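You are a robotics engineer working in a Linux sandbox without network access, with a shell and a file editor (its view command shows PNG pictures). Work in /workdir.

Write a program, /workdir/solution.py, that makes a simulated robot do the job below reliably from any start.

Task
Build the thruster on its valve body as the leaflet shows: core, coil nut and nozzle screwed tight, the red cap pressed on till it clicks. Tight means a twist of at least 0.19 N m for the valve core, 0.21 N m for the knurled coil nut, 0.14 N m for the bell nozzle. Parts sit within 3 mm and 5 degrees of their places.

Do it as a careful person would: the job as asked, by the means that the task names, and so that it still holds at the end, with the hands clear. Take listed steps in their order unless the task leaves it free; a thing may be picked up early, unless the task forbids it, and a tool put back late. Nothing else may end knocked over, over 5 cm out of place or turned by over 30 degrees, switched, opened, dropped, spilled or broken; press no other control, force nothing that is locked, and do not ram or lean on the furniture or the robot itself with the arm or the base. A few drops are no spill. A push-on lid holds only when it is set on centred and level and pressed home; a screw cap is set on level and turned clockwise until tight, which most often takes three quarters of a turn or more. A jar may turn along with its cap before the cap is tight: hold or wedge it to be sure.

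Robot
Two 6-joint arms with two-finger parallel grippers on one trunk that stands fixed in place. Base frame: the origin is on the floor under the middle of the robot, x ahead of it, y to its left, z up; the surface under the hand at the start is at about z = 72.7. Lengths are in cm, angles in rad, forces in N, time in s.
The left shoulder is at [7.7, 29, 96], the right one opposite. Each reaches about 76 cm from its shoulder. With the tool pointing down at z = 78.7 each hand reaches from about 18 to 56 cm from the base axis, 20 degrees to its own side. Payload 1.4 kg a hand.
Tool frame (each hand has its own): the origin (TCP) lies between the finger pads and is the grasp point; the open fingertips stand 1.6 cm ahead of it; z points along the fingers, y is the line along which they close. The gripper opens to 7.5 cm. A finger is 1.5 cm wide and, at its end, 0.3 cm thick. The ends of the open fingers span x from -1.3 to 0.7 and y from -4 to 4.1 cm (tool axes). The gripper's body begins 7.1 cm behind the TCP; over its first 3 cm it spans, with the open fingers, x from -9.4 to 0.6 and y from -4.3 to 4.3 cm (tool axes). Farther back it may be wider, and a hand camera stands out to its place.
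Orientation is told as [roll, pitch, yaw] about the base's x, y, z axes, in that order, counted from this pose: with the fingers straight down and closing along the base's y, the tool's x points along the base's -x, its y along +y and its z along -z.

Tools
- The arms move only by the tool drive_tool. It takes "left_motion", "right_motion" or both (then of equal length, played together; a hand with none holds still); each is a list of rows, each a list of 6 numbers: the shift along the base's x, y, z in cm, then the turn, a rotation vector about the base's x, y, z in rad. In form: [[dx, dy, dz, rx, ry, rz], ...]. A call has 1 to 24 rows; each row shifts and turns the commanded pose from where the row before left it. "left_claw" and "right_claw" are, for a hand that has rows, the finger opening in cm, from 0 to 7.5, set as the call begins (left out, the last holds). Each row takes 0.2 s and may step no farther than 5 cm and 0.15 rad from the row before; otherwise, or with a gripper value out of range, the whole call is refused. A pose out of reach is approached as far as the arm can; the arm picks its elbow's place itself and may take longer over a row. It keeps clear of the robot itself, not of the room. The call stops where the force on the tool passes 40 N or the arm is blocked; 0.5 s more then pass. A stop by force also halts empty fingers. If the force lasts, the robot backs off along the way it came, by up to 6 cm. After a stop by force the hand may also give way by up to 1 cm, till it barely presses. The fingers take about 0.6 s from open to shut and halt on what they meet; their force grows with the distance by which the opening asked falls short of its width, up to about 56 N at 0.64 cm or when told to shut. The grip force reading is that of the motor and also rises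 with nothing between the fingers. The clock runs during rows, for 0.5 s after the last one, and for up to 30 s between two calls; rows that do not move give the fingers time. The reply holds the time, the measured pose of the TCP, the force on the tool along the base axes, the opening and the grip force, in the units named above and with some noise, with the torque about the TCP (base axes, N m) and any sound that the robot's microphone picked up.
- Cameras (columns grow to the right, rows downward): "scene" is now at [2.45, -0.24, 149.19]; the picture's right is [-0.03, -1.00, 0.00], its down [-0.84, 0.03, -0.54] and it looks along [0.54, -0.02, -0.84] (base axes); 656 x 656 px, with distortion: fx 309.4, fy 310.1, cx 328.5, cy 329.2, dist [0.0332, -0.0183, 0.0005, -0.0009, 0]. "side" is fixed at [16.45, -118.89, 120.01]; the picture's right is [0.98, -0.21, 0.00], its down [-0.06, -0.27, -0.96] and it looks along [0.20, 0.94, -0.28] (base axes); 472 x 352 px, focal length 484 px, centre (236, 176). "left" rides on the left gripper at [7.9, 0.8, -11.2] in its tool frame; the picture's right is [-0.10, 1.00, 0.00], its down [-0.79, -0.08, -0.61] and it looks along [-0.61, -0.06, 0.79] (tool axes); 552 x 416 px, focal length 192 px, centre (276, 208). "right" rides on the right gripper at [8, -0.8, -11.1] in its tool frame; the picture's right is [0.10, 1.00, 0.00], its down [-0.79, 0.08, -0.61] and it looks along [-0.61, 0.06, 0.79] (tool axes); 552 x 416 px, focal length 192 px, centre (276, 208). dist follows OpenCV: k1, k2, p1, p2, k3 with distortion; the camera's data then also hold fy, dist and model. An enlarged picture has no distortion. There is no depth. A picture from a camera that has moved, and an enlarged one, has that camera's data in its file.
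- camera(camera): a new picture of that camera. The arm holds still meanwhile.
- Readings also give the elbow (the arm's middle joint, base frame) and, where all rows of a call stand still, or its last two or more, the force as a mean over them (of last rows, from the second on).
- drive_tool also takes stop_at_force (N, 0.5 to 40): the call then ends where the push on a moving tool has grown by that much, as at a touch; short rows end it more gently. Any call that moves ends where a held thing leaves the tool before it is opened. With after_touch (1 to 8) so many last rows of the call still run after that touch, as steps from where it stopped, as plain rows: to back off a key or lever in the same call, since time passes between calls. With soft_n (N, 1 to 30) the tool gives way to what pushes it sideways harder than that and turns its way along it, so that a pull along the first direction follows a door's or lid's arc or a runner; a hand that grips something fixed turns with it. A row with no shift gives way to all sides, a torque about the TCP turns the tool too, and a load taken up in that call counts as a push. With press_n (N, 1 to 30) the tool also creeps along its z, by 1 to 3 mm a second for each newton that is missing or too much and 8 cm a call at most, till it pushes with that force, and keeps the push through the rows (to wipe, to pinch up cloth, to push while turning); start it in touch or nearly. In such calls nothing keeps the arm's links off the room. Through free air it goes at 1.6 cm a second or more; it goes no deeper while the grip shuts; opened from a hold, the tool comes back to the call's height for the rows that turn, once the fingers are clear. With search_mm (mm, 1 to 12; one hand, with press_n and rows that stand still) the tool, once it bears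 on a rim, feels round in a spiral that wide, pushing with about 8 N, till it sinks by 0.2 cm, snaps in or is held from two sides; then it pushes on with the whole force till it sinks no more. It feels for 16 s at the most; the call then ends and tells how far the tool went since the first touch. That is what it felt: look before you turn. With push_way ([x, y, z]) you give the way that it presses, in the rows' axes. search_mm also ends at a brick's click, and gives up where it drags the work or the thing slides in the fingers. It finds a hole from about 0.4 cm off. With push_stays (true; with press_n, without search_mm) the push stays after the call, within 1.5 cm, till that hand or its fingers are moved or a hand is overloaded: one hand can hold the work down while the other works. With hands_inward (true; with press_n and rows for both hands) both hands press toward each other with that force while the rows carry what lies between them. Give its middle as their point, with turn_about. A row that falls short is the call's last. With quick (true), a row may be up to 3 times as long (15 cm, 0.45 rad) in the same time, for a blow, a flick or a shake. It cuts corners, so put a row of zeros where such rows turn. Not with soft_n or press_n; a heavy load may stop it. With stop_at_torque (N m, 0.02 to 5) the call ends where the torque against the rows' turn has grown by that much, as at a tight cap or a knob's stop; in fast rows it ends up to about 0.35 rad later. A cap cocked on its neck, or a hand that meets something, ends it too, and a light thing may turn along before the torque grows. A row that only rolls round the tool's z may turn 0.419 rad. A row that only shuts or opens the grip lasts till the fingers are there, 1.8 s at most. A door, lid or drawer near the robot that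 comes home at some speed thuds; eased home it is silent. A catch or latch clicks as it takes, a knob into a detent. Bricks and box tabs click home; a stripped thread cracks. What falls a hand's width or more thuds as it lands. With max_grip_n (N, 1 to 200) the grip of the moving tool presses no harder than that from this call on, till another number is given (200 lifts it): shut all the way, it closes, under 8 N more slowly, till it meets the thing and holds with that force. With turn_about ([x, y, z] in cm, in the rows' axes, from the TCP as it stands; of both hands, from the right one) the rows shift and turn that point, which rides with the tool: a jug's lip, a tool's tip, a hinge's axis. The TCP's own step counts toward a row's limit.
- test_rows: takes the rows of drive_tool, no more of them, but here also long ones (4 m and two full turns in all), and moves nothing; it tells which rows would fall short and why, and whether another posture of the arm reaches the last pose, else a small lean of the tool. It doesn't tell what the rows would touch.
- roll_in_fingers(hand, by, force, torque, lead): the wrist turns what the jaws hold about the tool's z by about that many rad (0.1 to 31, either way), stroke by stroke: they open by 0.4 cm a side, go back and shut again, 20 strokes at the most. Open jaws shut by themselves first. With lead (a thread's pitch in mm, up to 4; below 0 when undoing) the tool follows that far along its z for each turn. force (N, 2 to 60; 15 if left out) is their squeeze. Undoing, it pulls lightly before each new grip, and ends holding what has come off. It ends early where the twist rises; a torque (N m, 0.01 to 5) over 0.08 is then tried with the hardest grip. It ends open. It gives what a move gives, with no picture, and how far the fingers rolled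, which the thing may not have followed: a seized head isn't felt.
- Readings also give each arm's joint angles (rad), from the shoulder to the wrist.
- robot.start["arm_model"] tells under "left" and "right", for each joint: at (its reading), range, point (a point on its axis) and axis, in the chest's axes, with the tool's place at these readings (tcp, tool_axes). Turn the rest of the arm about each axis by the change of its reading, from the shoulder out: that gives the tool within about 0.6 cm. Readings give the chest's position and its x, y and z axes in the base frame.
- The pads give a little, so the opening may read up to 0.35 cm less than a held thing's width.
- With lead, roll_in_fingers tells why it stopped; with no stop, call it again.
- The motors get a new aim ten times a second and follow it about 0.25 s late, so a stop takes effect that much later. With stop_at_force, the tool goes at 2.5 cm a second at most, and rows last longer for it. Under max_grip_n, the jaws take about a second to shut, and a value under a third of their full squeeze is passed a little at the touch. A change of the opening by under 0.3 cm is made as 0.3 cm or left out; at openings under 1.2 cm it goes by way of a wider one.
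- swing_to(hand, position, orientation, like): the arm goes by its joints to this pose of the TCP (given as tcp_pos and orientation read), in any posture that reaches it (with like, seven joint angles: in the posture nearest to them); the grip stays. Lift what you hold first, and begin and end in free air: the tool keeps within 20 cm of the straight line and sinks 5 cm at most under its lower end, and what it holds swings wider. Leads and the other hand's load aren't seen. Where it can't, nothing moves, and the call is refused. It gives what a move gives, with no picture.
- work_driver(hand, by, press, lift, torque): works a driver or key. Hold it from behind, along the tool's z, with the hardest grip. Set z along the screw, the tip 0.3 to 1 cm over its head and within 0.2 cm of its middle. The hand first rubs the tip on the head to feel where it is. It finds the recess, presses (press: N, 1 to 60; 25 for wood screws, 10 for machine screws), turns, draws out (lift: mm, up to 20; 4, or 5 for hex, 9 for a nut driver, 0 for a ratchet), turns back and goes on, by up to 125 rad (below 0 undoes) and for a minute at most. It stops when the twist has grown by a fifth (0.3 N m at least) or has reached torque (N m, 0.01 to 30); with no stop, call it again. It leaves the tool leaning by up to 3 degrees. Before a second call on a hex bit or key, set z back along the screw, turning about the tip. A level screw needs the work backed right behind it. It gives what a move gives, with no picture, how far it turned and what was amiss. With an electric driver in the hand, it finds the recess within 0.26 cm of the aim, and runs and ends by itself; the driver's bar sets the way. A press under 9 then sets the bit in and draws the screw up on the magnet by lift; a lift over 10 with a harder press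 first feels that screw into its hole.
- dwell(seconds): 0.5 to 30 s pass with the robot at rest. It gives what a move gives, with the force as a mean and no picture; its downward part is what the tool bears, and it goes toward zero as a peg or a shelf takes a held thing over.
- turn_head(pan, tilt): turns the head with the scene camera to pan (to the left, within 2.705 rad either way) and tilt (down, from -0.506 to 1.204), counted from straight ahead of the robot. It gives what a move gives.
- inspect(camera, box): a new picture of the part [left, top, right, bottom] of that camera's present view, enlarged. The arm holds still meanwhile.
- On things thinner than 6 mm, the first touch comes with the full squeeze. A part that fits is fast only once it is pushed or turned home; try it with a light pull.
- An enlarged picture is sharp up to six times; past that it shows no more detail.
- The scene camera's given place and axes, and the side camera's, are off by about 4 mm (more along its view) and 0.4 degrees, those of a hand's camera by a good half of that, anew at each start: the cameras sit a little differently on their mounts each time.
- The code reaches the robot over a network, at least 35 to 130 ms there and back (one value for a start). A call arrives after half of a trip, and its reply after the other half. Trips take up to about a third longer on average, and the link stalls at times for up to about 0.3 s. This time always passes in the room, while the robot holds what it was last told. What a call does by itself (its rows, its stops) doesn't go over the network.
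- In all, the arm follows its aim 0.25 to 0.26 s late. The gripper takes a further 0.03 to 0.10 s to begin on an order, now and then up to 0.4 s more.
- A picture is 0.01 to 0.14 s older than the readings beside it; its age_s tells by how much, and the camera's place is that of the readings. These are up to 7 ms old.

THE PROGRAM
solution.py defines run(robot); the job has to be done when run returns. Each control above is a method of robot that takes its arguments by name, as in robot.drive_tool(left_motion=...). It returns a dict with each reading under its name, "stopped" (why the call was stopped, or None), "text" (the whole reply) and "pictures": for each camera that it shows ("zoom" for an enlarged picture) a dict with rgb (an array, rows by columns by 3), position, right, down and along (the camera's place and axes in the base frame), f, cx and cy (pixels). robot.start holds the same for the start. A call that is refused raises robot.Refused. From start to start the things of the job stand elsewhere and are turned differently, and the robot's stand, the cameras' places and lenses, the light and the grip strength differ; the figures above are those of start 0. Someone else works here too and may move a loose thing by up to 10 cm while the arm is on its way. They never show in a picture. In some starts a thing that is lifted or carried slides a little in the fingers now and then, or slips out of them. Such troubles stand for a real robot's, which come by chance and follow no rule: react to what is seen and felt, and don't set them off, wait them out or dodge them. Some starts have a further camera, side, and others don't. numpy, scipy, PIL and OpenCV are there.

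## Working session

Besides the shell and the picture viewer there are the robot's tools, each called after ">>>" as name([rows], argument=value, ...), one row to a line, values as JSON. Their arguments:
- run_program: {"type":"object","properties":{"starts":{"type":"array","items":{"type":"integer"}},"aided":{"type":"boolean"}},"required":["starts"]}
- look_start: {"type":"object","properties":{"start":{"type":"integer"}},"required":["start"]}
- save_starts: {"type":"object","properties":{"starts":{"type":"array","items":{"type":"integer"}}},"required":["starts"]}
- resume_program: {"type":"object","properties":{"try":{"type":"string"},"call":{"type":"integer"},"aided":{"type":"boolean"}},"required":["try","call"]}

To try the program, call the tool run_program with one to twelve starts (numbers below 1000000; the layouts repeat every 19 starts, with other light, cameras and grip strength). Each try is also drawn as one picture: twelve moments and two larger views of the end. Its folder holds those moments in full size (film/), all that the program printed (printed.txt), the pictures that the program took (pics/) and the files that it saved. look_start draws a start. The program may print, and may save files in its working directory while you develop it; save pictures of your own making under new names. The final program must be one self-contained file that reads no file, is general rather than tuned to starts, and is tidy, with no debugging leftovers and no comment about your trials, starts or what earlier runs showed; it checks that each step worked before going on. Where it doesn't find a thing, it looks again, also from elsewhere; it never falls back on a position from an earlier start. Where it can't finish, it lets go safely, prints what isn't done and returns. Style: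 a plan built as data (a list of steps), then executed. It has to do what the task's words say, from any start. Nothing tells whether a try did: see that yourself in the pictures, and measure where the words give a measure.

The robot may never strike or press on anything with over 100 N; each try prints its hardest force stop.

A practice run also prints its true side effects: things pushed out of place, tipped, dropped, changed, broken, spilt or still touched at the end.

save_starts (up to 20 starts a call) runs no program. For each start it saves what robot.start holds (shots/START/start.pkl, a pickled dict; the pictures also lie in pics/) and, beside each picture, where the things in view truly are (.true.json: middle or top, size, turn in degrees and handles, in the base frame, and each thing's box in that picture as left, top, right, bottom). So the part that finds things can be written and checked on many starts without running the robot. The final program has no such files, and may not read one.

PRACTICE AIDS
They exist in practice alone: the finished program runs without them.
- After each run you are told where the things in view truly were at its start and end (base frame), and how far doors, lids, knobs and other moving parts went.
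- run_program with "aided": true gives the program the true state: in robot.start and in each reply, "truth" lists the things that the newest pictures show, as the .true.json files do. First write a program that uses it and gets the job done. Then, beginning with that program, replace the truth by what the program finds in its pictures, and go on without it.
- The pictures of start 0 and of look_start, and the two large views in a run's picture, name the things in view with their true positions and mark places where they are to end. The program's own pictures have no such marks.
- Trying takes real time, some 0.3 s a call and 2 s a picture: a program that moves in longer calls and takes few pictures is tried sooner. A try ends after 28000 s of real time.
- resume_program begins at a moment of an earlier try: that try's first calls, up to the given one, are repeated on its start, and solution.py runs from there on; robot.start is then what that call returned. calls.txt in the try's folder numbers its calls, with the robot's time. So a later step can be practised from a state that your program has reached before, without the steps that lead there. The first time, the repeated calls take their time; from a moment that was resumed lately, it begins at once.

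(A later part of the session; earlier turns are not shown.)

```bash
cd /workdir; cat src/p1_geometry.py src/p2_vision.py
```

```text
"""Builds the cold gas thruster on its valve body, step by step as the leaflet shows.

Lengths are in cm, angles in rad. A pose is a 4 x 4 matrix. A part's own frame has its
origin in the middle of its foot and z along its axis, pointing up once it is mounted.
"""
import itertools
from dataclasses import dataclass, replace
from functools import partial
from typing import Callable

import cv2
import numpy as np
from scipy.linalg import block_diag
from scipy.optimize import least_squares
from scipy.spatial.transform import Rotation

DEG = np.pi / 180
X, Y, Z = np.eye(3)


class Trouble(Exception):
    """A step did not work out."""


# ------------------------------------------------------------------ geometry

def rot(vector):
    return cv2.Rodrigues(np.asarray(vector, float))[0]


def rotvec(matrix):
    return Rotation.from_matrix(matrix).as_rotvec()


def unit(vector):
    return vector / np.linalg.norm(vector, axis=-1, keepdims=True)


def pose(axes=np.eye(3), place=(0, 0, 0)):
    result = np.eye(4)
    result[:3, :3], result[:3, 3] = axes, place
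    return result


def inverse(a):
    return pose(a[:3, :3].T, -a[:3, :3].T @ a[:3, 3])


def apply(a, points):
    return np.asarray(points, float) @ a[:3, :3].T + a[:3, 3]


def shifted(a, by):
    return pose(a[:3, :3], a[:3, 3] + by)


def turned(a, vector, about):
    turn = rot(vector)
    return pose(turn @ a[:3, :3], about + turn @ (a[:3, 3] - about))


def between(a, b, share):
    turn = rotvec(b[:3, :3] @ a[:3, :3].T)
    return pose(rot(share * turn) @ a[:3, :3], a[:3, 3] + share * (b[:3, 3] - a[:3, 3]))


def turn_onto(a, b):
    """The shortest rotation vector that takes direction a to direction b."""
    axis = np.cross(a, b)
    size = np.linalg.norm(axis)
    return axis / max(size, 1e-12) * np.arctan2(size, a @ b)


def heading(vector):
    return np.arctan2(vector[1], vector[0])


# ------------------------------------------------------------------ kinematics

FINGERS_DOWN = np.diag([-1.0, 1.0, -1.0])
SHOULDER_OUT, UPPER_ARM, FOREARM, FOREARM_KINK, WRIST_LINK = 2.0, 26.4, 25.224, 0.2402, 7.4
WRIST_TO_TCP = np.array([4.4, 0.0, 16.63])
JOINT_LOW = np.array([-2.5, -1.536, 0.6, -1.536, -1.536, -2.059])
JOINT_HIGH = np.array([2.5, 2.059, 3.054, 1.536, 1.536, 2.059])


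def attitude(azimuth, lean):
    """Tool axes with the fingers closing level and leaning from straight down to an azimuth."""
    return rot(azimuth * Z) @ rot(-lean * Y) @ FINGERS_DOWN


def forward(joints):
    """The tool's pose, counted from the arm's first axis at the shoulder's height."""
    swing, shoulder, elbow, pitch, sway, roll = joints
    fore, hand = shoulder + elbow - FOREARM_KINK, shoulder + elbow + pitch - np.pi
    out = SHOULDER_OUT + UPPER_ARM * np.sin(shoulder) + FOREARM * np.sin(fore) - WRIST_LINK * np.sin(hand)
    up = UPPER_ARM * np.cos(shoulder) + FOREARM * np.cos(fore) - WRIST_LINK * np.cos(hand)
    axes = rot(swing * Z) @ rot(hand * Y) @ rot(sway * X) @ rot(roll * Z) @ FINGERS_DOWN
    return pose(axes, np.array([out * np.cos(swing), out * np.sin(swing), up]) + axes @ WRIST_TO_TCP)


def backward(poses):
    """Joint angles for one pose or an array of poses; too far away, the elbow is straight."""
    axes = poses[..., :3, :3]
    wrist = poses[..., :3, 3] - axes @ WRIST_TO_TCP
    swing = np.arctan2(wrist[..., 1], wrist[..., 0])
    cos, sin = np.cos(swing)[..., None], np.sin(swing)[..., None]
    m = axes @ FINGERS_DOWN
    radial, sideways = cos * m[..., 0, :] + sin * m[..., 1, :], cos * m[..., 1, :] - sin * m[..., 0, :]
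    hand = np.arctan2(radial[..., 2], m[..., 2, 2])
    sway = -np.arcsin(np.clip(sideways[..., 2], -1, 1))
    roll = np.arctan2(sideways[..., 0], sideways[..., 1])
    out = np.hypot(wrist[..., 0], wrist[..., 1]) + WRIST_LINK * np.sin(hand) - SHOULDER_OUT
    up = wrist[..., 2] + WRIST_LINK * np.cos(hand)
    bend = np.arccos(np.clip((out ** 2 + up ** 2 - UPPER_ARM ** 2 - FOREARM ** 2) / (2 * UPPER_ARM * FOREARM), -1, 1))
    shoulder = np.arctan2(out, up) - np.arctan2(FOREARM * np.sin(bend), UPPER_ARM + FOREARM * np.cos(bend))
    elbow = bend + FOREARM_KINK
    return np.stack([swing, shoulder, elbow, hand + np.pi - shoulder - elbow, sway, roll], -1)


def twist(a, b):
    """Shift and turn that take pose a to pose b."""
    return np.r_[b[:3, 3] - a[:3, 3], rotvec(b[:3, :3] @ a[:3, :3].T)]


def jacobian(joints):
    here = forward(joints)
    return np.array([twist(here, forward(joints + step)) for step in 1e-4 * np.eye(6)]).T / 1e-4


# ------------------------------------------------------------------ shapes

SIGHT_STEPS = np.r_[np.arange(0.06, 1.0, 0.08), np.arange(1.0, 4.0, 0.15), np.arange(4.0, 14.0, 0.35)]


def sight_lines(points, eye):
    return points[:, None] + SIGHT_STEPS[:, None] * unit(eye - points)[:, None]


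class Shape:
    """A thing as a camera sees it: turned solids and blocks, and the rings and lines on them.

    A turned solid is (x, y, outside, inside), each side a list of (radius, z) from the foot up.
    A ring is (x, y, radius, z), a line two points, a block its lowest and its highest corner.
    """

    def __init__(self, solids=(), rings=(), blocks=(), lines=()):
        self.solids = [(x, y, np.array(outside, float), np.array(inside, float).reshape(-1, 2))
                       for x, y, outside, inside in solids]
        self.rings = np.array(rings, float).reshape(-1, 4)
        self.blocks = np.array(blocks, float).reshape(-1, 2, 3)
        self.lines = np.array(lines, float).reshape(-1, 2, 3)
        self.flanks = [(x, y, *a, *b) for x, y, outside, _ in self.solids
                       for a, b in zip(outside, outside[1:]) if b[1] - a[1] > 0.55]

    def carrying(self, other, height):
        solids = [(x, y, outside + (0, height), inside + (0, height)) for x, y, outside, inside in other.solids]
        return Shape(self.solids + solids, np.vstack([self.rings, other.rings + (0, 0, 0, height)]),
                     self.blocks, self.lines)

    def contains(self, points, slack=0.03):
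        hit = np.zeros(points.shape[:-1], bool)
        for x, y, outside, inside in self.solids:
            near = (points[..., 2] > outside[0, 1] + slack) & (points[..., 2] < outside[-1, 1] - slack)
            chosen = points[near]
            radius, z = np.hypot(chosen[:, 0] - x, chosen[:, 1] - y), chosen[:, 2]
            solid = radius < np.interp(z, outside[:, 1], outside[:, 0]) - slack
            if len(inside):
                solid &= radius > np.interp(z, inside[:, 1], inside[:, 0], -1, -1) + slack
            hit[near] |= solid
        for low, high in self.blocks:
            hit |= ((points > low + slack) & (points < high - slack)).all(-1)
        return hit

    def hull(self):
        """Points round each ring."""
        angle = np.linspace(0, 2 * np.pi, 12, endpoint=False)
        return np.vstack([np.c_[x + radius * np.cos(angle), y + radius * np.sin(angle), np.full(12, z)]
                          for x, y, radius, z in self.rings])

    def edges(self, eye):
        """Points on the edges that can be seen from the eye, and the edges' directions there."""
        points, directions, lines = [], [], list(self.lines)
        for x, y, radius, z in self.rings:
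            count = int(10 + 14 * radius)
            angle = heading(eye - (x, y, 0)) + (np.arange(count) + 0.5) * 2 * np.pi / count
            cos, sin = np.cos(angle), np.sin(angle)
            points.append(np.c_[x + radius * cos, y + radius * sin, np.full(count, z)])
            directions.append(np.c_[-sin, cos, np.zeros(count)])
        for x, y, r1, z1, r2, z2 in self.flanks:
            grazing = (r1 + (r2 - r1) / (z2 - z1) * (eye[2] - z1)) / np.hypot(eye[0] - x, eye[1] - y)
            for side in (-1, 1) if abs(grazing) < 0.95 else ():
                angle = heading(eye - (x, y, 0)) + side * np.arccos(grazing)
                lines.append(np.array([(x + r * np.cos(angle), y + r * np.sin(angle), z)
                                       for r, z in ((r1, z1), (r2, z2))]))
        for a, b in lines:
            count = int(min(3 + 3 * np.linalg.norm(b - a), 14))
            points.append(a + (np.arange(1, count + 1) / (count + 1))[:, None] * (b - a))
            directions.append(np.tile(unit(b - a), (count, 1)))
        points, directions = np.vstack(points), np.vstack(directions)
        seen = ~self.contains(sight_lines(points, eye)).any(1)
        return points[seen], directions[seen]


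def turned_shape(outside, inside, rings):
    return Shape([(0, 0, outside, inside)], [(0, 0, radius, z) for radius, z in rings])


def valve_body():
    def rim(x, y, z):
        corners = [(-x, -y, z), (x, -y, z), (x, y, z), (-x, y, z)]
        return list(zip(corners, corners[1:] + corners[:1]))

    signs = list(itertools.product((-1, 1), repeat=2))
    screws = [(3.6 * a, 5.1 * b) for a, b in signs]
    boss = (0, 0, [(1.41, 3.2), (1.41, 4.45), (1.345, 4.55)], [(1.05, 3.3), (1.05, 4.47), (1.11, 4.55)])
    return Shape(solids=[boss] + [(x, y, [(0.39, 0.9), (0.39, 1.4)], []) for x, y in screws],
                 rings=[(0, 0, 1.345, 4.55), (0, 0, 1.11, 4.55)]
                 + [(x, y, radius, 1.4) for x, y in screws for radius in (0.195, 0.385)],
                 blocks=[((-4.42, -5.92, 0), (4.42, 5.92, 0.96)), ((-2.14, -2.14, 0), (2.14, 2.14, 3.26))],
                 lines=rim(4.42, 5.92, 0.96) + rim(2.14, 2.14, 3.26)
                 + [((2.14 * a, 2.14 * b, 1.0), (2.14 * a, 2.14 * b, 3.2)) for a, b in signs])


def finger_outline(gap):
    pad = [(0.45, 0, 1.57), (-0.53, 0, 1.57), (-0.78, 0, 1.34), (-1.75, 0, 0.25), (-2.84, 0, -1.46)]
    back = [(0.55, 0.08, 1.5), (0.55, 0.18, 1.58), (0.55, 0.28, 1.51), (0.55, 0.49, 0.29), (0.55, 0.76, -1.22)]
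    chains = [(np.array(chain) + gap / 2 * Y) * (1, side, 1) for chain in (pad, back) for side in (-1, 1)]
    return Shape(lines=[line for chain in chains for line in zip(chain, chain[1:])])


BODY, BOSS_TOP = valve_body(), 4.55
LEAFLET_CORNERS = np.array([(0, -21, 0.2), (0, 21, 0.2), (15.2, 21, 26.4), (15.2, -21, 26.4)])
LEAFLET = Shape(lines=[(a + (b - a) * share, a + (b - a) * (share + 0.5)) for share in (0, 0.5)
                       for a, b in zip(LEAFLET_CORNERS, np.roll(LEAFLET_CORNERS, 1, 0))])
FILTER_SHAPE = turned_shape([(0.88, 0), (1.0, 0.12), (1.0, 2.48), (0.88, 2.6)], [],
                      [(0.88, 0), (1.0, 0.12), (1.0, 2.48), (0.88, 2.6)])
CORE_SHAPE = turned_shape([(2.08, 0), (2.18, 0.1), (2.18, 3.2), (2.08, 3.3), (0.8, 3.301), (0.8, 6.34),
                     (0.6, 6.341), (0.6, 7.94), (0.4, 7.941), (0.4, 9.1)], [(1.6, 0), (1.47, 0.15), (1.47, 2.6)],
                    [(2.08, 0), (1.47, 0.15), (2.18, 0.3), (2.18, 2.7), (2.18, 3.2), (0.8, 6.34),
                     (0.6, 7.94), (0.4, 9.1)])
COIL_SHAPE = turned_shape([(1.95, 0), (2.0, 0.05), (2.0, 2.75), (1.95, 2.8)],
                    [(0.99, 0), (0.85, 0.15), (0.85, 2.65), (0.99, 2.8)],
                    [(2.0, 0.05), (0.99, 0), (1.95, 2.8), (0.99, 2.8), (0.85, 2.65)])
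SHIELD_SHAPE = turned_shape([(2.4, 0), (2.4, 1.85), (2.36, 1.9)], [(2.06, 0), (2.06, 1.5), (0.86, 1.501), (0.86, 1.9)],
                      [(2.4, 0), (2.06, 0), (2.36, 1.9), (0.87, 1.9)])
NUT_SHAPE = turned_shape([(1.1, 0), (1.1, 0.2), (1.47, 0.201), (1.53, 0.34), (1.53, 1.21), (1.435, 1.36)],
                         [(0.625, 0), (0.625, 1.31), (0.675, 1.36)],
                         [(1.1, 0.02), (1.485, 0.27), (1.435, 1.36), (0.675, 1.36), (0.625, 1.31)])
NOZZLE_SHAPE = turned_shape([(1.15, 0), (1.23, 0.08), (1.23, 1.36), (0.53, 1.93), (1.35, 3.5), (1.86, 4.6),
                       (1.9, 4.61), (1.9, 5.42), (1.82, 5.5)], [(0.3, 2.2), (1.68, 5.5)],
                      [(1.23, 0.08), (0.45, 0), (1.23, 1.36), (1.9, 4.6), (1.9, 5.42), (1.68, 5.5)])
CAP_SHAPE = turned_shape([(2.25, 0), (2.3, 0.05), (2.3, 1.5), (2.18, 1.62)], [(1.95, 0), (1.95, 1.1)],
                   [(2.3, 0.05), (1.95, 0), (2.3, 1.5), (2.18, 1.62)])


# ------------------------------------------------------------------ pictures

EDGE_BINS = 8


@dataclass
class Match:
    """Where a shape stands, and how much of its outline the picture bears out."""
    pose: np.ndarray
    quality: float


@dataclass
class Leeway:
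    """How far a shape may be off a guess: within a plane and across it, tilted against it and turned in it."""
    normal: np.ndarray
    sideways: float
    across: float
    tilt: float
    turn: float

    def firmness(self):
        along = np.outer(self.normal, self.normal)
        flat = np.eye(3) - along
        return block_diag(flat / self.sideways ** 2 + along / self.across ** 2,
                          flat / self.tilt ** 2 + along / self.turn ** 2)


class Picture:
    def __init__(self, shot, where=None):
        self.rgb, self.focal = np.asarray(shot["rgb"], np.uint8), shot["f"]
        self.centre = np.array([shot["cx"], shot["cy"]], float)
        self.size = np.array(self.rgb.shape[1::-1])
        axes = np.array([shot["right"], shot["down"], shot["along"]]).T
        self.pose = pose(Rotation.from_matrix(axes).as_matrix(), shot["position"]) if where is None else where
        self.soft = cv2.GaussianBlur(self.rgb.astype(np.float32), (0, 0), 0.8)
        self.grain = 1.5 + 1.5 * np.median(np.linalg.norm(np.diff(self.soft[::4], axis=1), axis=2))
        self.edge_maps = {}

    def pixels(self, points):
        return points[..., :2] / np.maximum(points[..., 2:], 0.1) * self.focal + self.centre

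    def rays(self, pixels):
        return np.concatenate([(pixels - self.centre) / self.focal, np.ones_like(pixels[..., :1])], -1)

    def outline(self, shape, where, cover=None):
        """A shape's visible edge points in the camera's frame, their pixels and their normals."""
        points, directions = shape.edges(inverse(where)[:3, 3])
        points, directions = apply(where, points), directions @ where[:3, :3].T
        pixels = self.pixels(points)
        along = unit(self.pixels(points + 1e-3 * directions) - pixels + 1e-12)
        keep = ((pixels > 2) & (pixels < self.size - 2)).all(1)
        if cover:
            keep &= ~cover(sight_lines(points, np.zeros(3))).any(1)
        return points[keep], pixels[keep], along[keep, ::-1] * (-1, 1)

    def nearest_edges(self, pixels, normals, spread):
        """For each pixel: the way along its normal to the likeliest edge, and how clear that is."""
        steps = np.arange(-int(2.5 * spread + 2), int(2.5 * spread + 2) + 0.1, 0.5)
        strips = []
        for aside in (-1.5, 0.0, 1.5):
            at = pixels[:, None] + steps[:, None] * normals[:, None] + aside * (normals[:, ::-1] * (1, -1))[:, None]
            at = (at - 0.5).astype(np.float32)
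            strips.append(cv2.remap(self.soft, at[..., 0], at[..., 1], cv2.INTER_LINEAR, None, cv2.BORDER_REPLICATE))
        mean = sum(strips) / 3
        across = np.linalg.norm(mean[:, 2:] - mean[:, :-2], axis=2)
        along = np.linalg.norm(strips[2] - strips[0], axis=2)[:, 2:-2] / 3
        before, peak, after = across[:, :-2], across[:, 1:-1], across[:, 2:]
        crest = (peak > before) & (peak >= after)
        offset = steps[2:-2] + crest * 0.25 * (before - after) / np.minimum(before - 2 * peak + after, -1e-6)
        clear = crest * peak ** 2 / (peak ** 2 + 4 * along ** 2 + self.grain ** 2)
        best = np.arange(len(pixels)), (clear * peak ** 0.3 * np.exp(-0.5 * (offset / spread) ** 2)).argmax(1)
        return offset[best], clear[best]

    def edge_map(self, shrink):
        """How clearly an edge of each direction runs near each pixel of the shrunk picture."""
        if shrink not in self.edge_maps:
            small = cv2.resize(self.soft, None, fx=1 / shrink, fy=1 / shrink, interpolation=cv2.INTER_AREA)
            du, dv = (cv2.Sobel(small, cv2.CV_32F, *order) / 8 for order in ((1, 0), (0, 1)))
            uu, uv, vv = (du * du).sum(2), (du * dv).sum(2), (dv * dv).sum(2)
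            energy = uu + vv
            clear = energy / (energy + 2 * self.grain ** 2 + 0.5 * cv2.blur(energy, (7, 7)))
            maps = []
            for angle in np.arange(EDGE_BINS) * np.pi / EDGE_BINS:
                cos, sin = float(np.cos(angle)), float(np.sin(angle))
                share = (cos * cos * uu + 2 * cos * sin * uv + sin * sin * vv) / (energy + 1e-6)
                maps.append(cv2.GaussianBlur(cv2.dilate(clear * share ** 4, np.ones((3, 3))), (0, 0), 0.7))
            self.edge_maps[shrink] = np.pad(maps, ((0, 0), (0, 200 // shrink), (0, 200 // shrink)))
        return self.edge_maps[shrink]

    def slide(self, shape, where, leeway, cover=None):
        """Slides the outline within the leeway's plane to where it meets the most edges."""
        points, pixels, normals = self.outline(shape, where, cover)
        if len(points) < 20:
            return Match(where, 0.0)
        shrink = int(np.clip(pixels.std(0).max() / 14, 1, 4))
        maps = self.edge_map(shrink)
        count = int(leeway.sideways * self.focal / points[:, 2].mean() / shrink / 1.3) + 1
        steps = np.linspace(-leeway.sideways, leeway.sideways, 2 * count + 1)
        shifts = np.dstack(np.meshgrid(steps, steps)).reshape(-1, 2) @ np.linalg.svd(leeway.normal[None])[2][1:]
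        moves = np.round((self.pixels(points.mean(0) + shifts) - self.pixels(points.mean(0))) / shrink).astype(int)
        bins = np.round(np.arctan2(normals[:, 1], normals[:, 0]) * EDGE_BINS / np.pi).astype(int) % EDGE_BINS
        cells = np.ravel_multi_index((bins, *(pixels[:, ::-1] / shrink).astype(int).T), maps.shape, "clip")
        score = maps.take(cells + (moves @ (1, maps.shape[2]))[:, None], mode="clip").mean(1)
        return Match(shifted(where, shifts[score.argmax()]), float(score.max()))

    def fit(self, shape, where, leeway, cover=None, spreads=(4, 3, 3, 2, 1.5, 1, 1, 1)):
        """Draws the outline onto the picture's edges, in all six ways that the leeway allows."""
        start, firmness = where, leeway.firmness()
        for spread in spreads:
            points, pixels, normals = self.outline(shape, where, cover)
            if len(points) < 20:
                return Match(where, 0.0)
            offset, clear = self.nearest_edges(pixels, normals, spread)
            middle = points.mean(0)
            slope = np.c_[normals, -(normals * (pixels - self.centre)).sum(1) / self.focal] * self.focal / points[:, 2:]
            slopes = np.c_[slope, np.cross(points - middle, slope)]
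            home = np.r_[apply(start @ inverse(where), middle) - middle, rotvec(start[:3, :3] @ where[:3, :3].T)]
            step = np.zeros(6)
            for _ in range(4):
                weight = clear / (1 + ((slopes @ step - offset) / (0.6 * spread)) ** 2) / (1.5 * spread) ** 2
                step = np.linalg.solve(slopes.T @ (weight[:, None] * slopes) + firmness,
                                       slopes.T @ (weight * offset) + firmness @ home)
            where = shifted(turned(where, step[3:], middle), step[:3])
        return Match(where, float(np.mean(clear * np.exp(-0.5 * (slopes @ step - offset) ** 2))))

    def locate(self, shape, guesses, leeway, cover=None, tries=3):
        """The best match near any of the guesses. Poses, leeway and cover are in the base frame."""
        back = inverse(self.pose)
        leeway = replace(leeway, normal=back[:3, :3] @ leeway.normal)
        hides = cover and (lambda points: cover(apply(self.pose, points)))
        slid = sorted((self.slide(shape, back @ guess, leeway, hides) for guess in guesses), key=lambda m: -m.quality)
        best = max((self.fit(shape, match.pose, leeway, hides) for match in slid[:tries]), key=lambda m: m.quality)
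        return Match(self.pose @ best.pose, best.quality)

    def refine(self, shape, match, leeway, cover=None):
        """Tries the match nearer and farther too: only its size tells how far away a thing is."""
        sight = unit(match.pose[:3, 3] - self.pose[:3, 3])
        guesses = [shifted(match.pose, depth * sight) for depth in (-0.6, -0.3, 0, 0.3, 0.6)]
        return self.locate(shape, guesses, replace(leeway, normal=sight, sideways=0.12, across=0.4), cover, len(guesses))

    def region(self, points):
        """The pixels within the hull of points in the base frame."""
        mask = np.zeros(self.rgb.shape[:2], np.uint8)
        corners = np.clip(self.pixels(apply(inverse(self.pose), points)), -3000, 3000).astype(np.int32)
        return cv2.fillConvexPoly(mask, cv2.convexHull(corners), 1).astype(bool)

    def at_height(self, pixels, height):
        rays = self.rays(np.asarray(pixels, float)) @ self.pose[:3, :3].T
        return self.pose[:3, 3] + rays * (height - self.pose[2, 3]) / rays[..., 2:]


class Camera:
    """Takes enlarged pictures of chosen places."""

    def __init__(self, robot, name):
        self.robot, self.name, self.whole = robot, name, Picture(robot.start["pictures"][name])

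    def picture(self, points, rim, where=None):
        """A picture of the points and of rim cm round them. A camera that moves is told where it is."""
        view = self.whole
        seen = apply(inverse(view.pose if where is None else where), points).reshape(-1, 3)
        depth = np.maximum(seen[:, 2:], 3.0)
        low, high = ((seen[:, :2] - rim) / depth).min(0), ((seen[:, :2] + rim) / depth).max(0)
        size = view.size * np.clip(((high - low) * view.focal / view.size).max(), 1 / 6, 1)
        corner = np.clip((low + high) / 2 * view.focal + view.centre - size / 2, 0, view.size - size)
        reply = self.robot.inspect(camera=self.name, box=np.round(np.r_[corner, corner + size]).astype(int).tolist())
        return Picture(reply["pictures"]["zoom"], where)
```

```bash
cd /workdir; cat src/p3_arm.py
```

```text
# ------------------------------------------------------------------ arms

GEAR_PLAY = np.array([3.1, 1.8, 0.3, 2.0, 3.2, 3.2]) * 1e-3
FRICTION_LAG = np.array([10.0, 29.0, 18.0, 28.0, 25.0, 19.0]) * 1e-3
LAG_NOISE = np.array([1.8, 2.5, 3.0, 3.0, 2.5, 2.2]) * 1e-3
STIFFNESS = np.array([80.0, 80.0, 80.0, 10.0, 10.0, 10.0]) * 100
ERROR_SIZES = np.r_[np.array([1.2, 1.0, 1.2, 3.0, 3.0, 3.0]) * DEG, [0.7] * 3, [0.3 * DEG] * 3]
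ROW_LIMIT = np.array([4.8, 0.145])
GRASP_POINT = np.array([0.2, 0.0, 1.3])
OPEN = 7.5


def finger_thickness(z):
    return np.clip(0.78 - 0.3 * z, 0.3, 2.3)


def stride(a, b):
    step = twist(a, b)
    return np.array([np.linalg.norm(step[:3]), np.linalg.norm(step[3:])])


class Arm:
    """One arm. It makes up for the friction and the play of its joints, and for the errors of its
    readings, which it learns from pictures of the valve body."""

    def __init__(self, robot, side):
        self.robot, self.side, self.sign = robot, side, 1 if side == "left" else -1
        self.base = np.array([6.0, 30.0 * self.sign, 96.0])
        self.errors, self.sightings = np.zeros(12), []
        self.command = self.read_pose(robot.start)
        self.eye = Camera(robot, side)
        self.lens, self.lens_quality = inverse(self.command) @ self.eye.whole.pose, 0.45
        self.links = backward(shifted(self.command, -self.base))
        self.goal, self.way, self.lag = self.links, np.zeros(6), FRICTION_LAG.copy()
        self.doubt = np.array([np.diag([0.012, 0.2 * lag]) ** 2 for lag in FRICTION_LAG])
        self.claw, self.gap, self.load, self.torque = OPEN, OPEN, 0.0, 0.0
        self.stopped = self.heard = None

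    def read_pose(self, reply):
        axes = Rotation.from_euler("xyz", reply[self.side + "_orientation"]).as_matrix() @ FINGERS_DOWN
        return pose(axes, reply[self.side + "_tcp_pos"])

    @property
    def joints(self):
        return self.links + self.errors[:6]

    @property
    def tool(self):
        return self.tool_at(self.joints)

    @property
    def camera(self):
        return self.camera_at(self.links, self.errors)

    @property
    def aim(self):
        return backward(shifted(self.command, -self.base)) + self.errors[:6]

    def tool_at(self, joints):
        return shifted(forward(joints), self.base + self.errors[6:9])

    def joints_for(self, poses):
        poses = np.array(poses)
        poses[..., :3, 3] -= self.base + self.errors[6:9]
        return backward(poses)

    def room(self, joints):
        """How far the joints are from their nearest limit."""
        read = joints - self.errors[:6]
        return np.minimum(read - JOINT_LOW, JOINT_HIGH - read).min(-1)

    def camera_at(self, links, errors):
        tool = shifted(forward(links + errors[:6]), self.base + errors[6:9])
        return tool @ turned(self.lens, errors[9:], GRASP_POINT)

    def see_fingers(self):
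        """Finds out where the camera truly sits on the hand, from where it sees the open fingers."""
        tool, outline = self.tool, finger_outline(self.gap)
        picture = self.look(apply(tool, outline.lines), 1.0)
        sight = unit(apply(tool, GRASP_POINT) - picture.pose[:3, 3])
        match = picture.locate(outline, [shifted(tool, depth * sight) for depth in np.linspace(-1.2, 1.2, 9)],
                               Leeway(sight, 0.6, 0.5, 0.1 * DEG, 0.3 * DEG), tries=5)
        note('fingers', self.side, match.quality, tool[:3, :3].T @ twist(tool, match.pose)[:3], show=(picture, outline, match.pose))
        if match.quality > self.lens_quality:
            self.lens = turned(inverse(match.pose) @ picture.pose, -self.errors[9:], GRASP_POINT)
            self.lens_quality = match.quality

    def learn(self, place, seen):
        """Takes in that a thing at a known place was seen at this pose in the camera's frame."""
        def misfit(scaled):
            rows = [scaled]
            for links, known, there in self.sightings:
                off = twist(there, inverse(self.camera_at(links, scaled * ERROR_SIZES)) @ known)
                rows.append(off / (0.08, 0.08, 0.12, 0.3 * DEG, 0.3 * DEG, 0.3 * DEG))
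            return np.concatenate(rows)

        self.sightings.append((self.links, place, seen))
        self.errors = least_squares(misfit, self.errors / ERROR_SIZES, loss="soft_l1", f_scale=3.0).x * ERROR_SIZES

    def look(self, points, rim):
        """An enlarged picture of these points and of rim cm round them."""
        return self.eye.picture(points, rim, self.camera)

    # -------------------------------------------------------------- motion

    def drive(self, aims, **options):
        """Sends the aims for the joints, one or more rows for each, and reads where the arm has got to."""
        rows, last = [], self.command
        for aim in np.clip(np.array(aims) - self.errors[:6], JOINT_LOW + 0.005, JOINT_HIGH - 0.005):
            target = shifted(forward(aim), self.base)
            count = int((stride(last, target) / ROW_LIMIT).max()) + 1
            rows += [twist(last, target) / count] * count
            last = target
        for first in range(0, len(rows), 24):
            chunk = rows[first:first + 24]
            reply = self.robot.drive_tool(**{self.side + "_motion": [row.tolist() for row in chunk],
                                             self.side + "_claw": self.claw}, **options)
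            for row in chunk:
                self.command = pose(rot(row[3:]) @ self.command[:3, :3], self.command[:3, 3] + row[:3])
            self.take(reply)
            if self.stopped:
                self.command = self.read_pose(reply)
                self.doubt[:, 0, 0] += 0.02 ** 2
                break

    def take(self, reply):
        read = backward(shifted(self.read_pose(reply), -self.base))
        self.links = np.clip(self.links, read - GEAR_PLAY, read + GEAR_PLAY)
        self.gap, self.torque = reply[self.side + "_finger_gap"], reply[self.side + "_torque"][2]
        self.stopped, self.heard = reply["stopped"], str(reply.get("heard"))
        self.reply = reply  # dev

    def bend(self, joints, push=None):
        """How far the soft joints give under the hand's load and under a push."""
        wrench = np.r_[self.load * Z, 0, 0, 0] + (0 if push is None else push)
        return jacobian(joints).T @ wrench / STIFFNESS if wrench.any() else np.zeros(6)

    def follow(self, path, push=None, **options):
        """Goes through a path of joint angles. The aim leads each joint by its friction lag. In touch
        with something, it also leads by what it takes to push with a force and a torque (N, N cm)."""
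        free, start = push is None, self.joints
        here = start if free else self.goal
        way = np.clip((self.aim - start - self.bend(start)) / self.lag, -0.6, 0.6) if free else self.way
        aims, run = [], np.zeros(6)
        for joints in path:
            moves = np.abs(joints - here) > 0.0015
            way = np.where(moves, np.sign(joints - here), way)
            run = np.where(run * way > 0, run, 0) + moves * (joints - here)
            here = np.where(moves, joints, here)
            aims.append(joints + way * self.lag + self.bend(joints, push))
        self.drive(aims, **options)
        self.goal, self.way = (self.joints, 0 * way) if self.stopped else (path[-1], way)
        self.doubt += np.diag([0.008, 0.003]) ** 2 * np.minimum(np.abs(self.joints - start).max() + 0.02, 1.0)
        if free and not self.stopped:
            self.note_lag(run)

    def note_lag(self, run):
        """After a free move: corrects the lag and the belief about the command, for each joint that ran."""
        aim, unbent = self.aim, self.joints + self.bend(self.joints)
        for index in np.flatnonzero(np.abs(run) > 0.003):
            way = np.sign(run[index])
            slope, noise = np.array([1.0, way]), LAG_NOISE[index] * (1.0 if abs(run[index]) > 0.012 else 1.3)
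            surprise = aim[index] - unbent[index] - way * self.lag[index]
            self.doubt[index, 0, 0] += 2 * max(abs(surprise) - 2 * noise, 0.0) ** 2
            gain = self.doubt[index] @ slope / (slope @ self.doubt[index] @ slope + noise ** 2)
            self.doubt[index] -= np.outer(gain, slope @ self.doubt[index])
            aim[index] -= gain[0] * surprise
            self.lag[index] += gain[1] * surprise
        self.lag = np.clip(self.lag, 0.5 * FRICTION_LAG, 1.7 * FRICTION_LAG)
        self.command = shifted(forward(aim - self.errors[:6]), self.base)

    @staticmethod
    def paced(path, speed):
        """Times a finely divided path: up to speed cm a row, with a soft start and a slow end."""
        poses = [forward(joints) for joints in path]
        steps = [max((stride(a, b) * (1, 30)).max(), 25 * np.abs(change).max())
                 for a, b, change in zip(poses, poses[1:], np.diff(path, axis=0))]
        along = np.r_[0, np.cumsum(steps)]
        marks = [0.0]
        while marks[-1] < along[-1]:
            left = along[-1] - marks[-1]
            marks.append(marks[-1] + min(speed, 1.2 + marks[-1], 0.25 + 0.45 * left))
        marks = np.array(marks[1:] or [0.0]) * along[-1] / max(marks[-1], 1e-9)
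        return np.array([np.interp(marks, along, column) for column in np.transpose(path)]).T

    def line(self, start, end):
        count = int((stride(start, end) / (0.7, 0.03)).max()) + 1
        return self.joints_for([between(start, end, index / count) for index in range(count + 1)])

    def go_straight(self, target, speed=2.0, **options):
        self.follow(self.paced(self.line(self.tool, target), speed), **options)

    def nudge(self, target, point, within):
        """Takes a point of the tool a small step to its place. A joint that starts to move jumps a little,
        most so when it turns back, so only those joints are used whose step is worth that."""
        weight = 1 / np.r_[within, 1.0 * DEG, 1.0 * DEG, 8 * DEG]
        at = pose(place=point)
        here = self.tool @ at
        off = weight * twist(here, target @ at)
        slopes = weight[:, None] * np.array([twist(here, self.tool_at(self.joints + step) @ at)
                                             for step in 1e-4 * np.eye(6)]).T / 1e-4
        best, least = None, 0.9 * off @ off - 0.5
        for used in itertools.product((False, True), repeat=6):
            part = slopes * used
            step = np.linalg.solve(part.T @ part + 400 * np.eye(6), part.T @ off)
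            scatter = LAG_NOISE * np.where(step * self.way > 0, 1.0, 1.5)
            cost = np.sum((part @ step - off) ** 2) + np.sum((part * scatter) ** 2)
            if cost < least:
                best, least = step, cost
        if best is not None:
            self.follow([self.joints + best] * 2)
        return best is not None

    def settle(self, target, point, within=(0.05, 0.05, 0.15), tries=4):
        for _ in range(tries):
            if not self.nudge(target, point, within):
                return

    def grip(self, opening, force=200):
        aim = self.aim - self.bend(self.joints)
        self.claw, self.load = opening, 0.0
        self.drive([aim], max_grip_n=force)

    def hides(self, points):
        """Which of the points lie within the hand."""
        x, y, z = np.moveaxis(apply(inverse(self.tool), points), -1, 0)
        depth = np.abs(y) - self.gap / 2
        finger = (z < 1.7) & (x > z - 2.4) & (depth > 0.02) & (depth < finger_thickness(z) + 0.1)
        return (x < 0.7) & (finger | ((z < -6.9) & (x > -9.5) & (np.abs(y) < 4.5)))
```

```bash
cd /workdir; cat src/p4_bench.py src/p5_planner.py
```

```text
# ------------------------------------------------------------------ the parts

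TABLE = 72.7


@dataclass(frozen=True, eq=False)
class Part:
    """A part of the thruster. seat is the height of its foot over the table once it is mounted.
    It is held at the height hold, with the tool's z at an angle within leans to its axis.
    rests are the tilts at which it can lie on the table, the likeliest first."""
    name: str
    shape: Shape
    colour: str
    rests: tuple
    seat: float
    hold: float
    leans: tuple
    squeeze: float
    weight: float
    thread: float = 0.0

    @property
    def profile(self):
        return self.shape.solids[0][2]

    @property
    def height(self):
        return self.profile[-1, 1]

    @property
    def radius(self):
        return self.profile[:, 0].max()

    @property
    def width(self):
        """Its width where it is held."""
        return 2 * np.interp(self.hold, self.profile[:, 1], self.profile[:, 0])

    @property
    def opening(self):
        return min(2 * self.radius + 1.8, OPEN)

    def middle(self, where):
        return apply(where, self.hold * Z)

    def resting(self, place, tilt, azimuth=0.0):
        """Its pose on the table with the held spot over a place."""
        axes = rot(azimuth * Z) @ rot(tilt * DEG * Y)
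        lowest = (self.profile[:, 1] * axes[2, 2] - self.profile[:, 0] * abs(axes[2, 0])).min()
        return pose(axes, np.r_[place[:2] - self.hold * axes[:2, 2], TABLE - lowest])

    def balls(self, where):
        """Balls (x, y, z, radius) that about fill it."""
        heights = np.linspace(min(self.radius, self.height / 2), self.height - min(0.8, self.height / 2),
                              int(self.height / 2) + 1)
        radii = [self.profile[np.abs(self.profile[:, 1] - z) < 1.7, 0].max() + 0.2 for z in heights]
        return np.c_[apply(where, heights[:, None] * Z), radii]


FILTER = Part("filter", FILTER_SHAPE, "brown", (0, 90), 3.4, 2.05, (20, 55), 20, 0.1)
CORE = Part("valve core", CORE_SHAPE, "steel", (90, 106, 0), 3.45, 1.6, (30, 68), 200, 1.6, 0.45)
COIL = Part("coil", COIL_SHAPE, "blue", (0, 90), 6.72, 1.4, (20, 60), 30, 0.5)
SHIELD = Part("shield", SHIELD_SHAPE, "yellow", (0, 180, 90), 7.97, 1.0, (20, 60), 20, 0.1)
NUT = Part("coil nut", NUT_SHAPE, "black", (0, 90), 9.88, 0.95, (20, 60), 40, 0.1, 1.0)
NOZZLE = Part("nozzle", NOZZLE_SHAPE, "steel", (80, 0, 180), 11.45, 5.0, (30, 60), 200, 0.4, 0.3)
CAP = Part("cap", CAP_SHAPE, "red", (0, 180, 90), 15.9, 1.0, (20, 60), 35, 0.1)
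PARTS = (CAP, COIL, SHIELD, FILTER, NUT, CORE, NOZZLE)


# ------------------------------------------------------------------ the bench

WORK_AREAS = (((18, 2), (72, 64)), ((18, -50), (72, 12)))


def on_table(x, y, yaw=0.0):
    return pose(rot(yaw * Z), (x, y, TABLE))


def corners(low, high, z=TABLE):
    return np.array([(x, y, z) for x in (low[0], high[0]) for y in (low[1], high[1])])


def tilt_of(where):
    return np.arccos(np.clip(where[2, 2], -1, 1))


class MatView:
    """A picture of the mat from the head, with its pixels sorted by colour."""

    def __init__(self, picture):
        self.picture = picture
        self.scale = 0.8 * picture.focal / (picture.pose[2, 3] - TABLE)
        mat = np.median(picture.soft[picture.region(corners((26, -30), (50, 30)))], axis=0)
        red, green, blue = np.moveaxis((picture.soft + 8) / (mat + 8) * (0.8, 1.0, 1.2), 2, 0)
        light = (red + green + blue) / 3
        even = cv2.morphologyEx(((np.abs(np.log(blue / red / 1.5)) < 0.2) & (light > 0.5)).astype(np.uint8),
                                cv2.MORPH_OPEN, np.ones((15, 15)))
        _, labels, stats, _ = cv2.connectedComponentsWithStats(even)
        self.mat = labels == 1 + stats[1:, cv2.CC_STAT_AREA].argmax()
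        self.free = cv2.fillConvexPoly(np.zeros_like(even), cv2.convexHull(cv2.findNonZero(np.uint8(self.mat))), 1)
        self.free = cv2.dilate(self.free, np.ones((int(4 * self.scale),) * 2)).astype(bool)
        self.rule_out(corners((10, -120), (100, -49)))
        self.tints = {"red": (red > 1.45 * green) & (red > 1.4 * blue),
                      "blue": (blue > 1.45 * green) & (blue > 1.7 * red),
                      "yellow": (green > 1.15 * blue) & (red < 1.6 * green) & (red > 0.85 * green),
                      "brown": (red > 1.1 * green) & (red < 1.8 * green) & (red > 1.3 * blue)}
        plain = ~np.any(list(self.tints.values()), axis=0)
        around = cv2.medianBlur(np.uint8(np.clip(100 * light, 1, 255)), int(4.5 * self.scale) * 2 + 1) / 100
        rough = cv2.morphologyEx(light.astype(np.float32), cv2.MORPH_GRADIENT, np.ones((5, 5))) > 0.25 * around
        self.tints.update(black=plain & (light < 0.62 * around), steel=plain & (rough | (light < 0.6 * around)))

    def left_edge(self):
        return np.percentile(self.picture.at_height(np.argwhere(self.mat)[::20, ::-1], TABLE)[:, 1], 99.5)

    def rule_out(self, points):
        self.free &= ~self.picture.region(points)

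    def spots(self, part):
        """Yields (share, place) wherever the part's colour gathers."""
        tinted = (self.tints[part.colour] & self.free).astype(np.float32)
        share = cv2.GaussianBlur(tinted, (0, 0), 0.6 * part.radius * self.scale)
        for row, column in np.argwhere((share >= cv2.dilate(share, np.ones((25, 25)))) & (share > 0.12)):
            yield share[row, column], self.picture.at_height((column, row), TABLE + 1.5)

    def check(self, part, poses, reach):
        """A match whose quality tells how well both the edges and the colour agree."""
        picture = self.picture
        match = picture.locate(part.shape, poses, Leeway(Z, reach, 0.2, 2 * DEG, 10 * DEG))
        hull = apply(match.pose, part.shape.hull())
        pixels, region = picture.pixels(apply(inverse(picture.pose), hull)), picture.region(hull)
        if (pixels < 0).any() or (pixels > picture.size).any() or self.free[region].mean() < 0.6:
            return Match(match.pose, 0.0)
        return Match(match.pose, match.quality * min(self.tints[part.colour][region].mean() / 0.25, 1.0))


class Bench:
    """What is known of the bench: the valve body with what is on it, the leaflet and the loose parts."""

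    def __init__(self, robot):
        self.eye = Camera(robot, "scene")
        self.body = self.leaflet = self.left_edge = None
        self.mounted, self.loose = {}, {}
        self.scores = {}  # dev

    @property
    def stack(self):
        shape = BODY
        for part, height in self.mounted.items():
            shape = shape.carrying(part.shape, height)
        return shape

    @property
    def top(self):
        return max([BOSS_TOP] + [height + part.height for part, height in self.mounted.items()])

    def find_fixtures(self):
        """Finds the valve body and the leaflet, first roughly and then closely."""
        wide = self.eye.picture(np.vstack([corners((30, -35), (80, 55)), (90, 10, 100)]), 0)
        found = []
        for shape, xs, ys, yaws, step in ((BODY, (36, 72), (-24, 25), (-6, 7), 6),
                                          (LEAFLET, (50, 82), (-12, 43), (-24, 25), 6)):
            guesses = [on_table(x, y, yaw * DEG) for x in range(*xs, step) for y in range(*ys, step)
                       for yaw in range(*yaws, 4)]
            found.append(wide.locate(shape, guesses, Leeway(Z, step / 2, 0.2, 0.5 * DEG, 3 * DEG), tries=6))
        close = self.eye.picture(found[0].pose[:3, 3] + 2 * Z, 9)
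        body = close.locate(BODY, [found[0].pose @ pose(rot(yaw * DEG * Z)) for yaw in range(-3, 4)],
                            Leeway(Z, 1.0, 0.1, 0.2 * DEG, 3 * DEG))
        if body.quality < 0.45 or found[1].quality < 0.3:
            raise Trouble("the valve body or the leaflet is not to be seen")
        self.body, self.leaflet = (on_table(*m.pose[:2, 3], heading(m.pose[:3, 0])) for m in (body, found[1]))
        note('fixtures', body.quality, found[1].quality, self.body[:2, 3])

    def survey(self):
        """Finds the loose parts. Where one was before is tried first, then all spots of its colour."""
        views = [MatView(self.eye.picture(corners(*area), 0)) for area in WORK_AREAS]
        self.left_edge = views[0].left_edge()
        before, self.loose = self.loose, {}
        self.search(views, before)

    def search(self, views, before):
        """Looks for the parts that are not accounted for."""
        block = np.vstack([corners((-2.6, -2.6), (4.5, 2.6), z) for z in (1.0, self.top)])
        taken = [apply(self.leaflet, LEAFLET_CORNERS * (1, 1.01, 1)), apply(self.body, block)]
        taken += [apply(where, part.shape.hull()) for part, where in self.loose.items()]
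        for view, points in itertools.product(views, taken):
            view.rule_out(points)
        for part in PARTS:
            if part in self.mounted or part in self.loose:
                continue
            best = Match(None, 0.0)
            for view, poses, reach in self.guesses(part, views, before.get(part)):
                best = max(best, view.check(part, poses, reach), key=lambda m: m.quality)
                if best.quality > (0.55 if part.colour == "steel" else 0.7):
                    break
            self.scores[part] = best  # dev
            if best.quality > 0.4:
                self.loose[part] = best.pose
                for view in views:
                    view.rule_out(apply(best.pose, part.shape.hull()))

    @staticmethod
    def guesses(part, views, before):
        """Yields (view, poses, reach), the likelier ones first."""
        if before is not None:
            yield from ((view, [before], 0.6) for view in views)
        spots = sorted(((share, view, spot) for view in views for share, spot in view.spots(part)),
                       key=lambda entry: -entry[0])
        for tilt in part.rests:
            for _, view, spot in spots[:7]:
                yield view, [part.resting(spot, tilt, azimuth * DEG)
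                             for azimuth in (range(0, 360, 12) if tilt % 180 else [0])], 1.0 + part.height / 3



# ------------------------------------------------------------------ reach and clearance

FINGER_POINTS = np.array([(0.6, -5), (0.6, -3), (0.6, -1.5), (0.6, 0), (0.6, 1.6), (-0.7, 1.6), (-1.5, 0.8), (-2.3, 0),
                          (-3.2, -1), (-4, -2), (-5.1, -3), (-6.2, -4), (-9.7, -5.2), (-1, -1), (-2.5, -3.2)])
HAND_BALLS = np.array([(x, y, -8.6, 2.7) for x in (-7.4, -4.4, -1.4) for y in (-2.6, 2.6)]
                      + [(-4.4, 0, -12.5, 4.0), (-4.4, 0, -17, 4.6), (4, 0, -11.3, 1.9), (8.2, 0, -11.6, 2.9)])
LEANS, AZIMUTHS = np.arange(-40, 71, 5), np.arange(0, 360, 10)
ATTITUDES = np.array([[attitude(azimuth * DEG, lean * DEG) for azimuth in AZIMUTHS] for lean in LEANS])
HOVER = 5.0
RESTING_PLACES = [np.array([x, y]) for x in (32, 39, 46) for y in (-27, -18, -9, 0, 9, 18, 27)]


def hand_balls(opening):
    """Balls (x, y, z, radius) that stand for the hand, with some room to spare away from the fingertips."""
    x, z = FINGER_POINTS.T
    spare = 0.07 * np.hypot(x - GRASP_POINT[0], z - GRASP_POINT[2])
    return np.vstack([np.c_[x, side * (opening / 2 + face * finger_thickness(z)), z, spare]
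                      for side in (-1, 1) for face in (0, 1)] + [HAND_BALLS])


def hand_at(point, axes):
    """Tool poses with these axes that hold a point."""
    poses = np.tile(np.eye(4), axes.shape[:-2] + (1, 1))
    poses[..., :3, :3], poses[..., :3, 3] = axes, point - axes @ GRASP_POINT
    return poses


class Space:
    """The room that the things on the bench leave to an arm."""

    def __init__(self, bench, arm, without=None):
        self.arm, self.bench = arm, bench
        body = bench.body[:3, 3]
        self.boxes = np.array([(body - (4.5, 6, 0), body + (4.5, 6, 1.3)),
                               ((-20, -60, 60), (16.5, 60, 92)),
                               ((36, bench.left_edge + 7, 0), (150, 200, 105)),
                               ((25, -200, 0), (150, -55, TABLE + 10))])
        self.stack = np.array([(body - (2.3, 2.3, 0), body + (4.4, 2.3, 3.3)),
                               (body - (2.2, 2.2, 0), body + (2.2, 2.2, bench.top))])
        self.balls = np.vstack([part.balls(where) for part, where in bench.loose.items() if part is not without]
                               + [(6, -30 * arm.sign, 96, 12), (20, -48 * arm.sign, 108, 16)])

    def distance(self, points, at_stack=False):
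        """How far each point is from the nearest thing on or beside the table."""
        x, y, z = np.moveaxis(apply(inverse(self.bench.leaflet), points), -1, 0)
        gaps = np.maximum(np.maximum(0.5 * z - 0.866 * x - 0.3, np.abs(y) - 21.3), z - 27)
        for low, high in self.boxes if at_stack else np.vstack([self.boxes, self.stack]):
            gaps = np.minimum(gaps, np.linalg.norm(points - np.clip(points, low, high), axis=-1))
        for ball in self.balls:
            gaps = np.minimum(gaps, np.linalg.norm(points - ball[:3], axis=-1) - ball[3])
        return gaps

    def clearance(self, poses, balls, at_stack=False):
        """For each tool pose, the least distance from the tool's balls to anything. The table may be nearer."""
        points = balls[:, :3] @ np.swapaxes(poses[..., :3, :3], -1, -2) + poses[..., None, :3, 3]
        return (np.minimum(self.distance(points, at_stack), points[..., 2] - TABLE + 0.6) - balls[:, 3]).min(-1)

    def cost(self, poses, opening, lifts=(0, HOVER), at_stack=False):
        """How awkward each tool pose is, also when lifted; infinite where it cannot be taken."""
        poses = np.array([pose(place=lift * Z) @ poses for lift in lifts])
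        room = self.arm.room(self.arm.joints_for(poses)).min(0)
        clear = np.zeros_like(room)
        clear[room > 0.09] = self.clearance(poses[:, room > 0.09], hand_balls(opening), at_stack).min(0)
        return np.where(clear > 0.15, (0.25 / np.maximum(room, 0.09)) ** 2 + (0.9 / np.maximum(clear, 0.15)) ** 2, np.inf)

    def route(self, target, balls):
        """A path of joint angles to a tool pose: the most direct one that keeps well clear of everything."""
        arm, best, least = self.arm, None, np.inf
        start = arm.tool
        for rise, climb, back in itertools.product((0, 3, 7, 12, 18), (0, 3, 7, 12, 18), (0, 7)):
            detour = 0.02 * (1.3 * rise + climb + back)
            if detour > least:
                continue
            vias = shifted(start, (-back, 0, rise)), shifted(target, (-back, 0, climb))
            leave, arrive = arm.line(start, vias[0]), arm.line(vias[1], target)
            path = np.vstack([leave, np.linspace(leave[-1], arrive[0], 40), arrive])
            clear = self.clearance(np.array([arm.tool_at(joints) for joints in path]), balls)
            travelled = np.r_[0, np.cumsum(np.abs(np.diff(path, axis=0)).max(1))]
            wanted = np.minimum(3.0, np.minimum(clear[0] + 6 * travelled, clear[-1] + 6 * (travelled[-1] - travelled)))
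            room = arm.room(path)
            cost = detour + (wanted - clear).max() + 30 * max(min(room[0], room[-1], 0.08) - room.min(), 0.0)
            if cost < least:
                best, least = path, cost
        return best


# ------------------------------------------------------------------ choosing grasps

@dataclass
class Grasp:
    """A way to take a part off the table. If it can't be mounted so, it is first laid down elsewhere:
    lay is then the pose that it gets there."""
    cost: float
    arm: Arm = None
    axes: np.ndarray = None
    lay: np.ndarray = None


def mounting_costs(space, part):
    """The cost of each lean and azimuth of the hand that brings a part onto the stack."""
    poses = hand_at(apply(space.bench.body, (part.seat + part.hold) * Z), ATTITUDES)
    costs = space.cost(poses, part.width + 1.6, (0, space.bench.top - part.seat + 2.5), at_stack=True)
    if part.thread:
        costs = np.max([np.roll(costs, steps, 1) for steps in range(6)], axis=0)
    fit = (LEANS >= part.leans[0]) & (LEANS <= part.leans[1])
    return costs + np.where(fit, ((LEANS - 40) / 20) ** 2, np.inf)[:, None]


def holds(space, part, where):
    """Yields (cost, lean against the part's axis, tool axes) for the ways to hold a part that rests on the table."""
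    tilt = int(round(tilt_of(where) / DEG / 5)) * 5
    if tilt % 180:
        axes, tilts = rot(heading(where[:3, 2]) * Z) @ ATTITUDES[:, ::len(AZIMUTHS) // 2], (tilt, -tilt)
    else:
        axes, tilts = ATTITUDES, [tilt] * len(AZIMUTHS)
    costs = space.cost(hand_at(part.middle(where), axes), part.opening)
    for row, column in np.argwhere(np.isfinite(costs)):
        yield costs[row, column], LEANS[row] + tilts[column], axes[row, column]


def choose_grasp(bench, arms, part):
    spaces = [Space(bench, arm, part) for arm in arms]
    mounting = {space: dict(zip(LEANS, mounting_costs(space, part).min(1))) for space in spaces}

    def direct(where):
        return min([Grasp(np.inf)] + [Grasp(cost + mounting[space].get(lean, np.inf), space.arm, axes)
                                      for space in spaces for cost, lean, axes in holds(space, part, where)],
                   key=lambda grasp: grasp.cost)

    where = bench.loose[part]
    best = direct(where)
    if best.cost < 12:
        return best
    picks = {}
    for space in spaces:
        for cost, lean, axes in holds(space, part, where):
            if cost < picks.get((space, lean), (np.inf,))[0]:
                picks[space, lean] = cost, axes
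    for place, azimuth in itertools.product(RESTING_PLACES, range(0, 360, 30) if part.rests[0] else [0]):
        lay = part.resting(place, part.rests[0], azimuth * DEG)
        if spaces[0].distance(part.balls(lay)[:, :3]).min() < part.radius + 2.5:
            continue
        onward = direct(lay).cost + 6
        for space in spaces if onward < best.cost else ():
            for cost, lean, _ in holds(space, part, lay):
                picking, axes = picks.get((space, lean), (np.inf, None))
                if picking + cost + onward < best.cost:
                    best = Grasp(picking + cost + onward, space.arm, axes, lay)
    if best.arm is None:
        raise Trouble("neither hand can get at the " + part.name)
    return best
```

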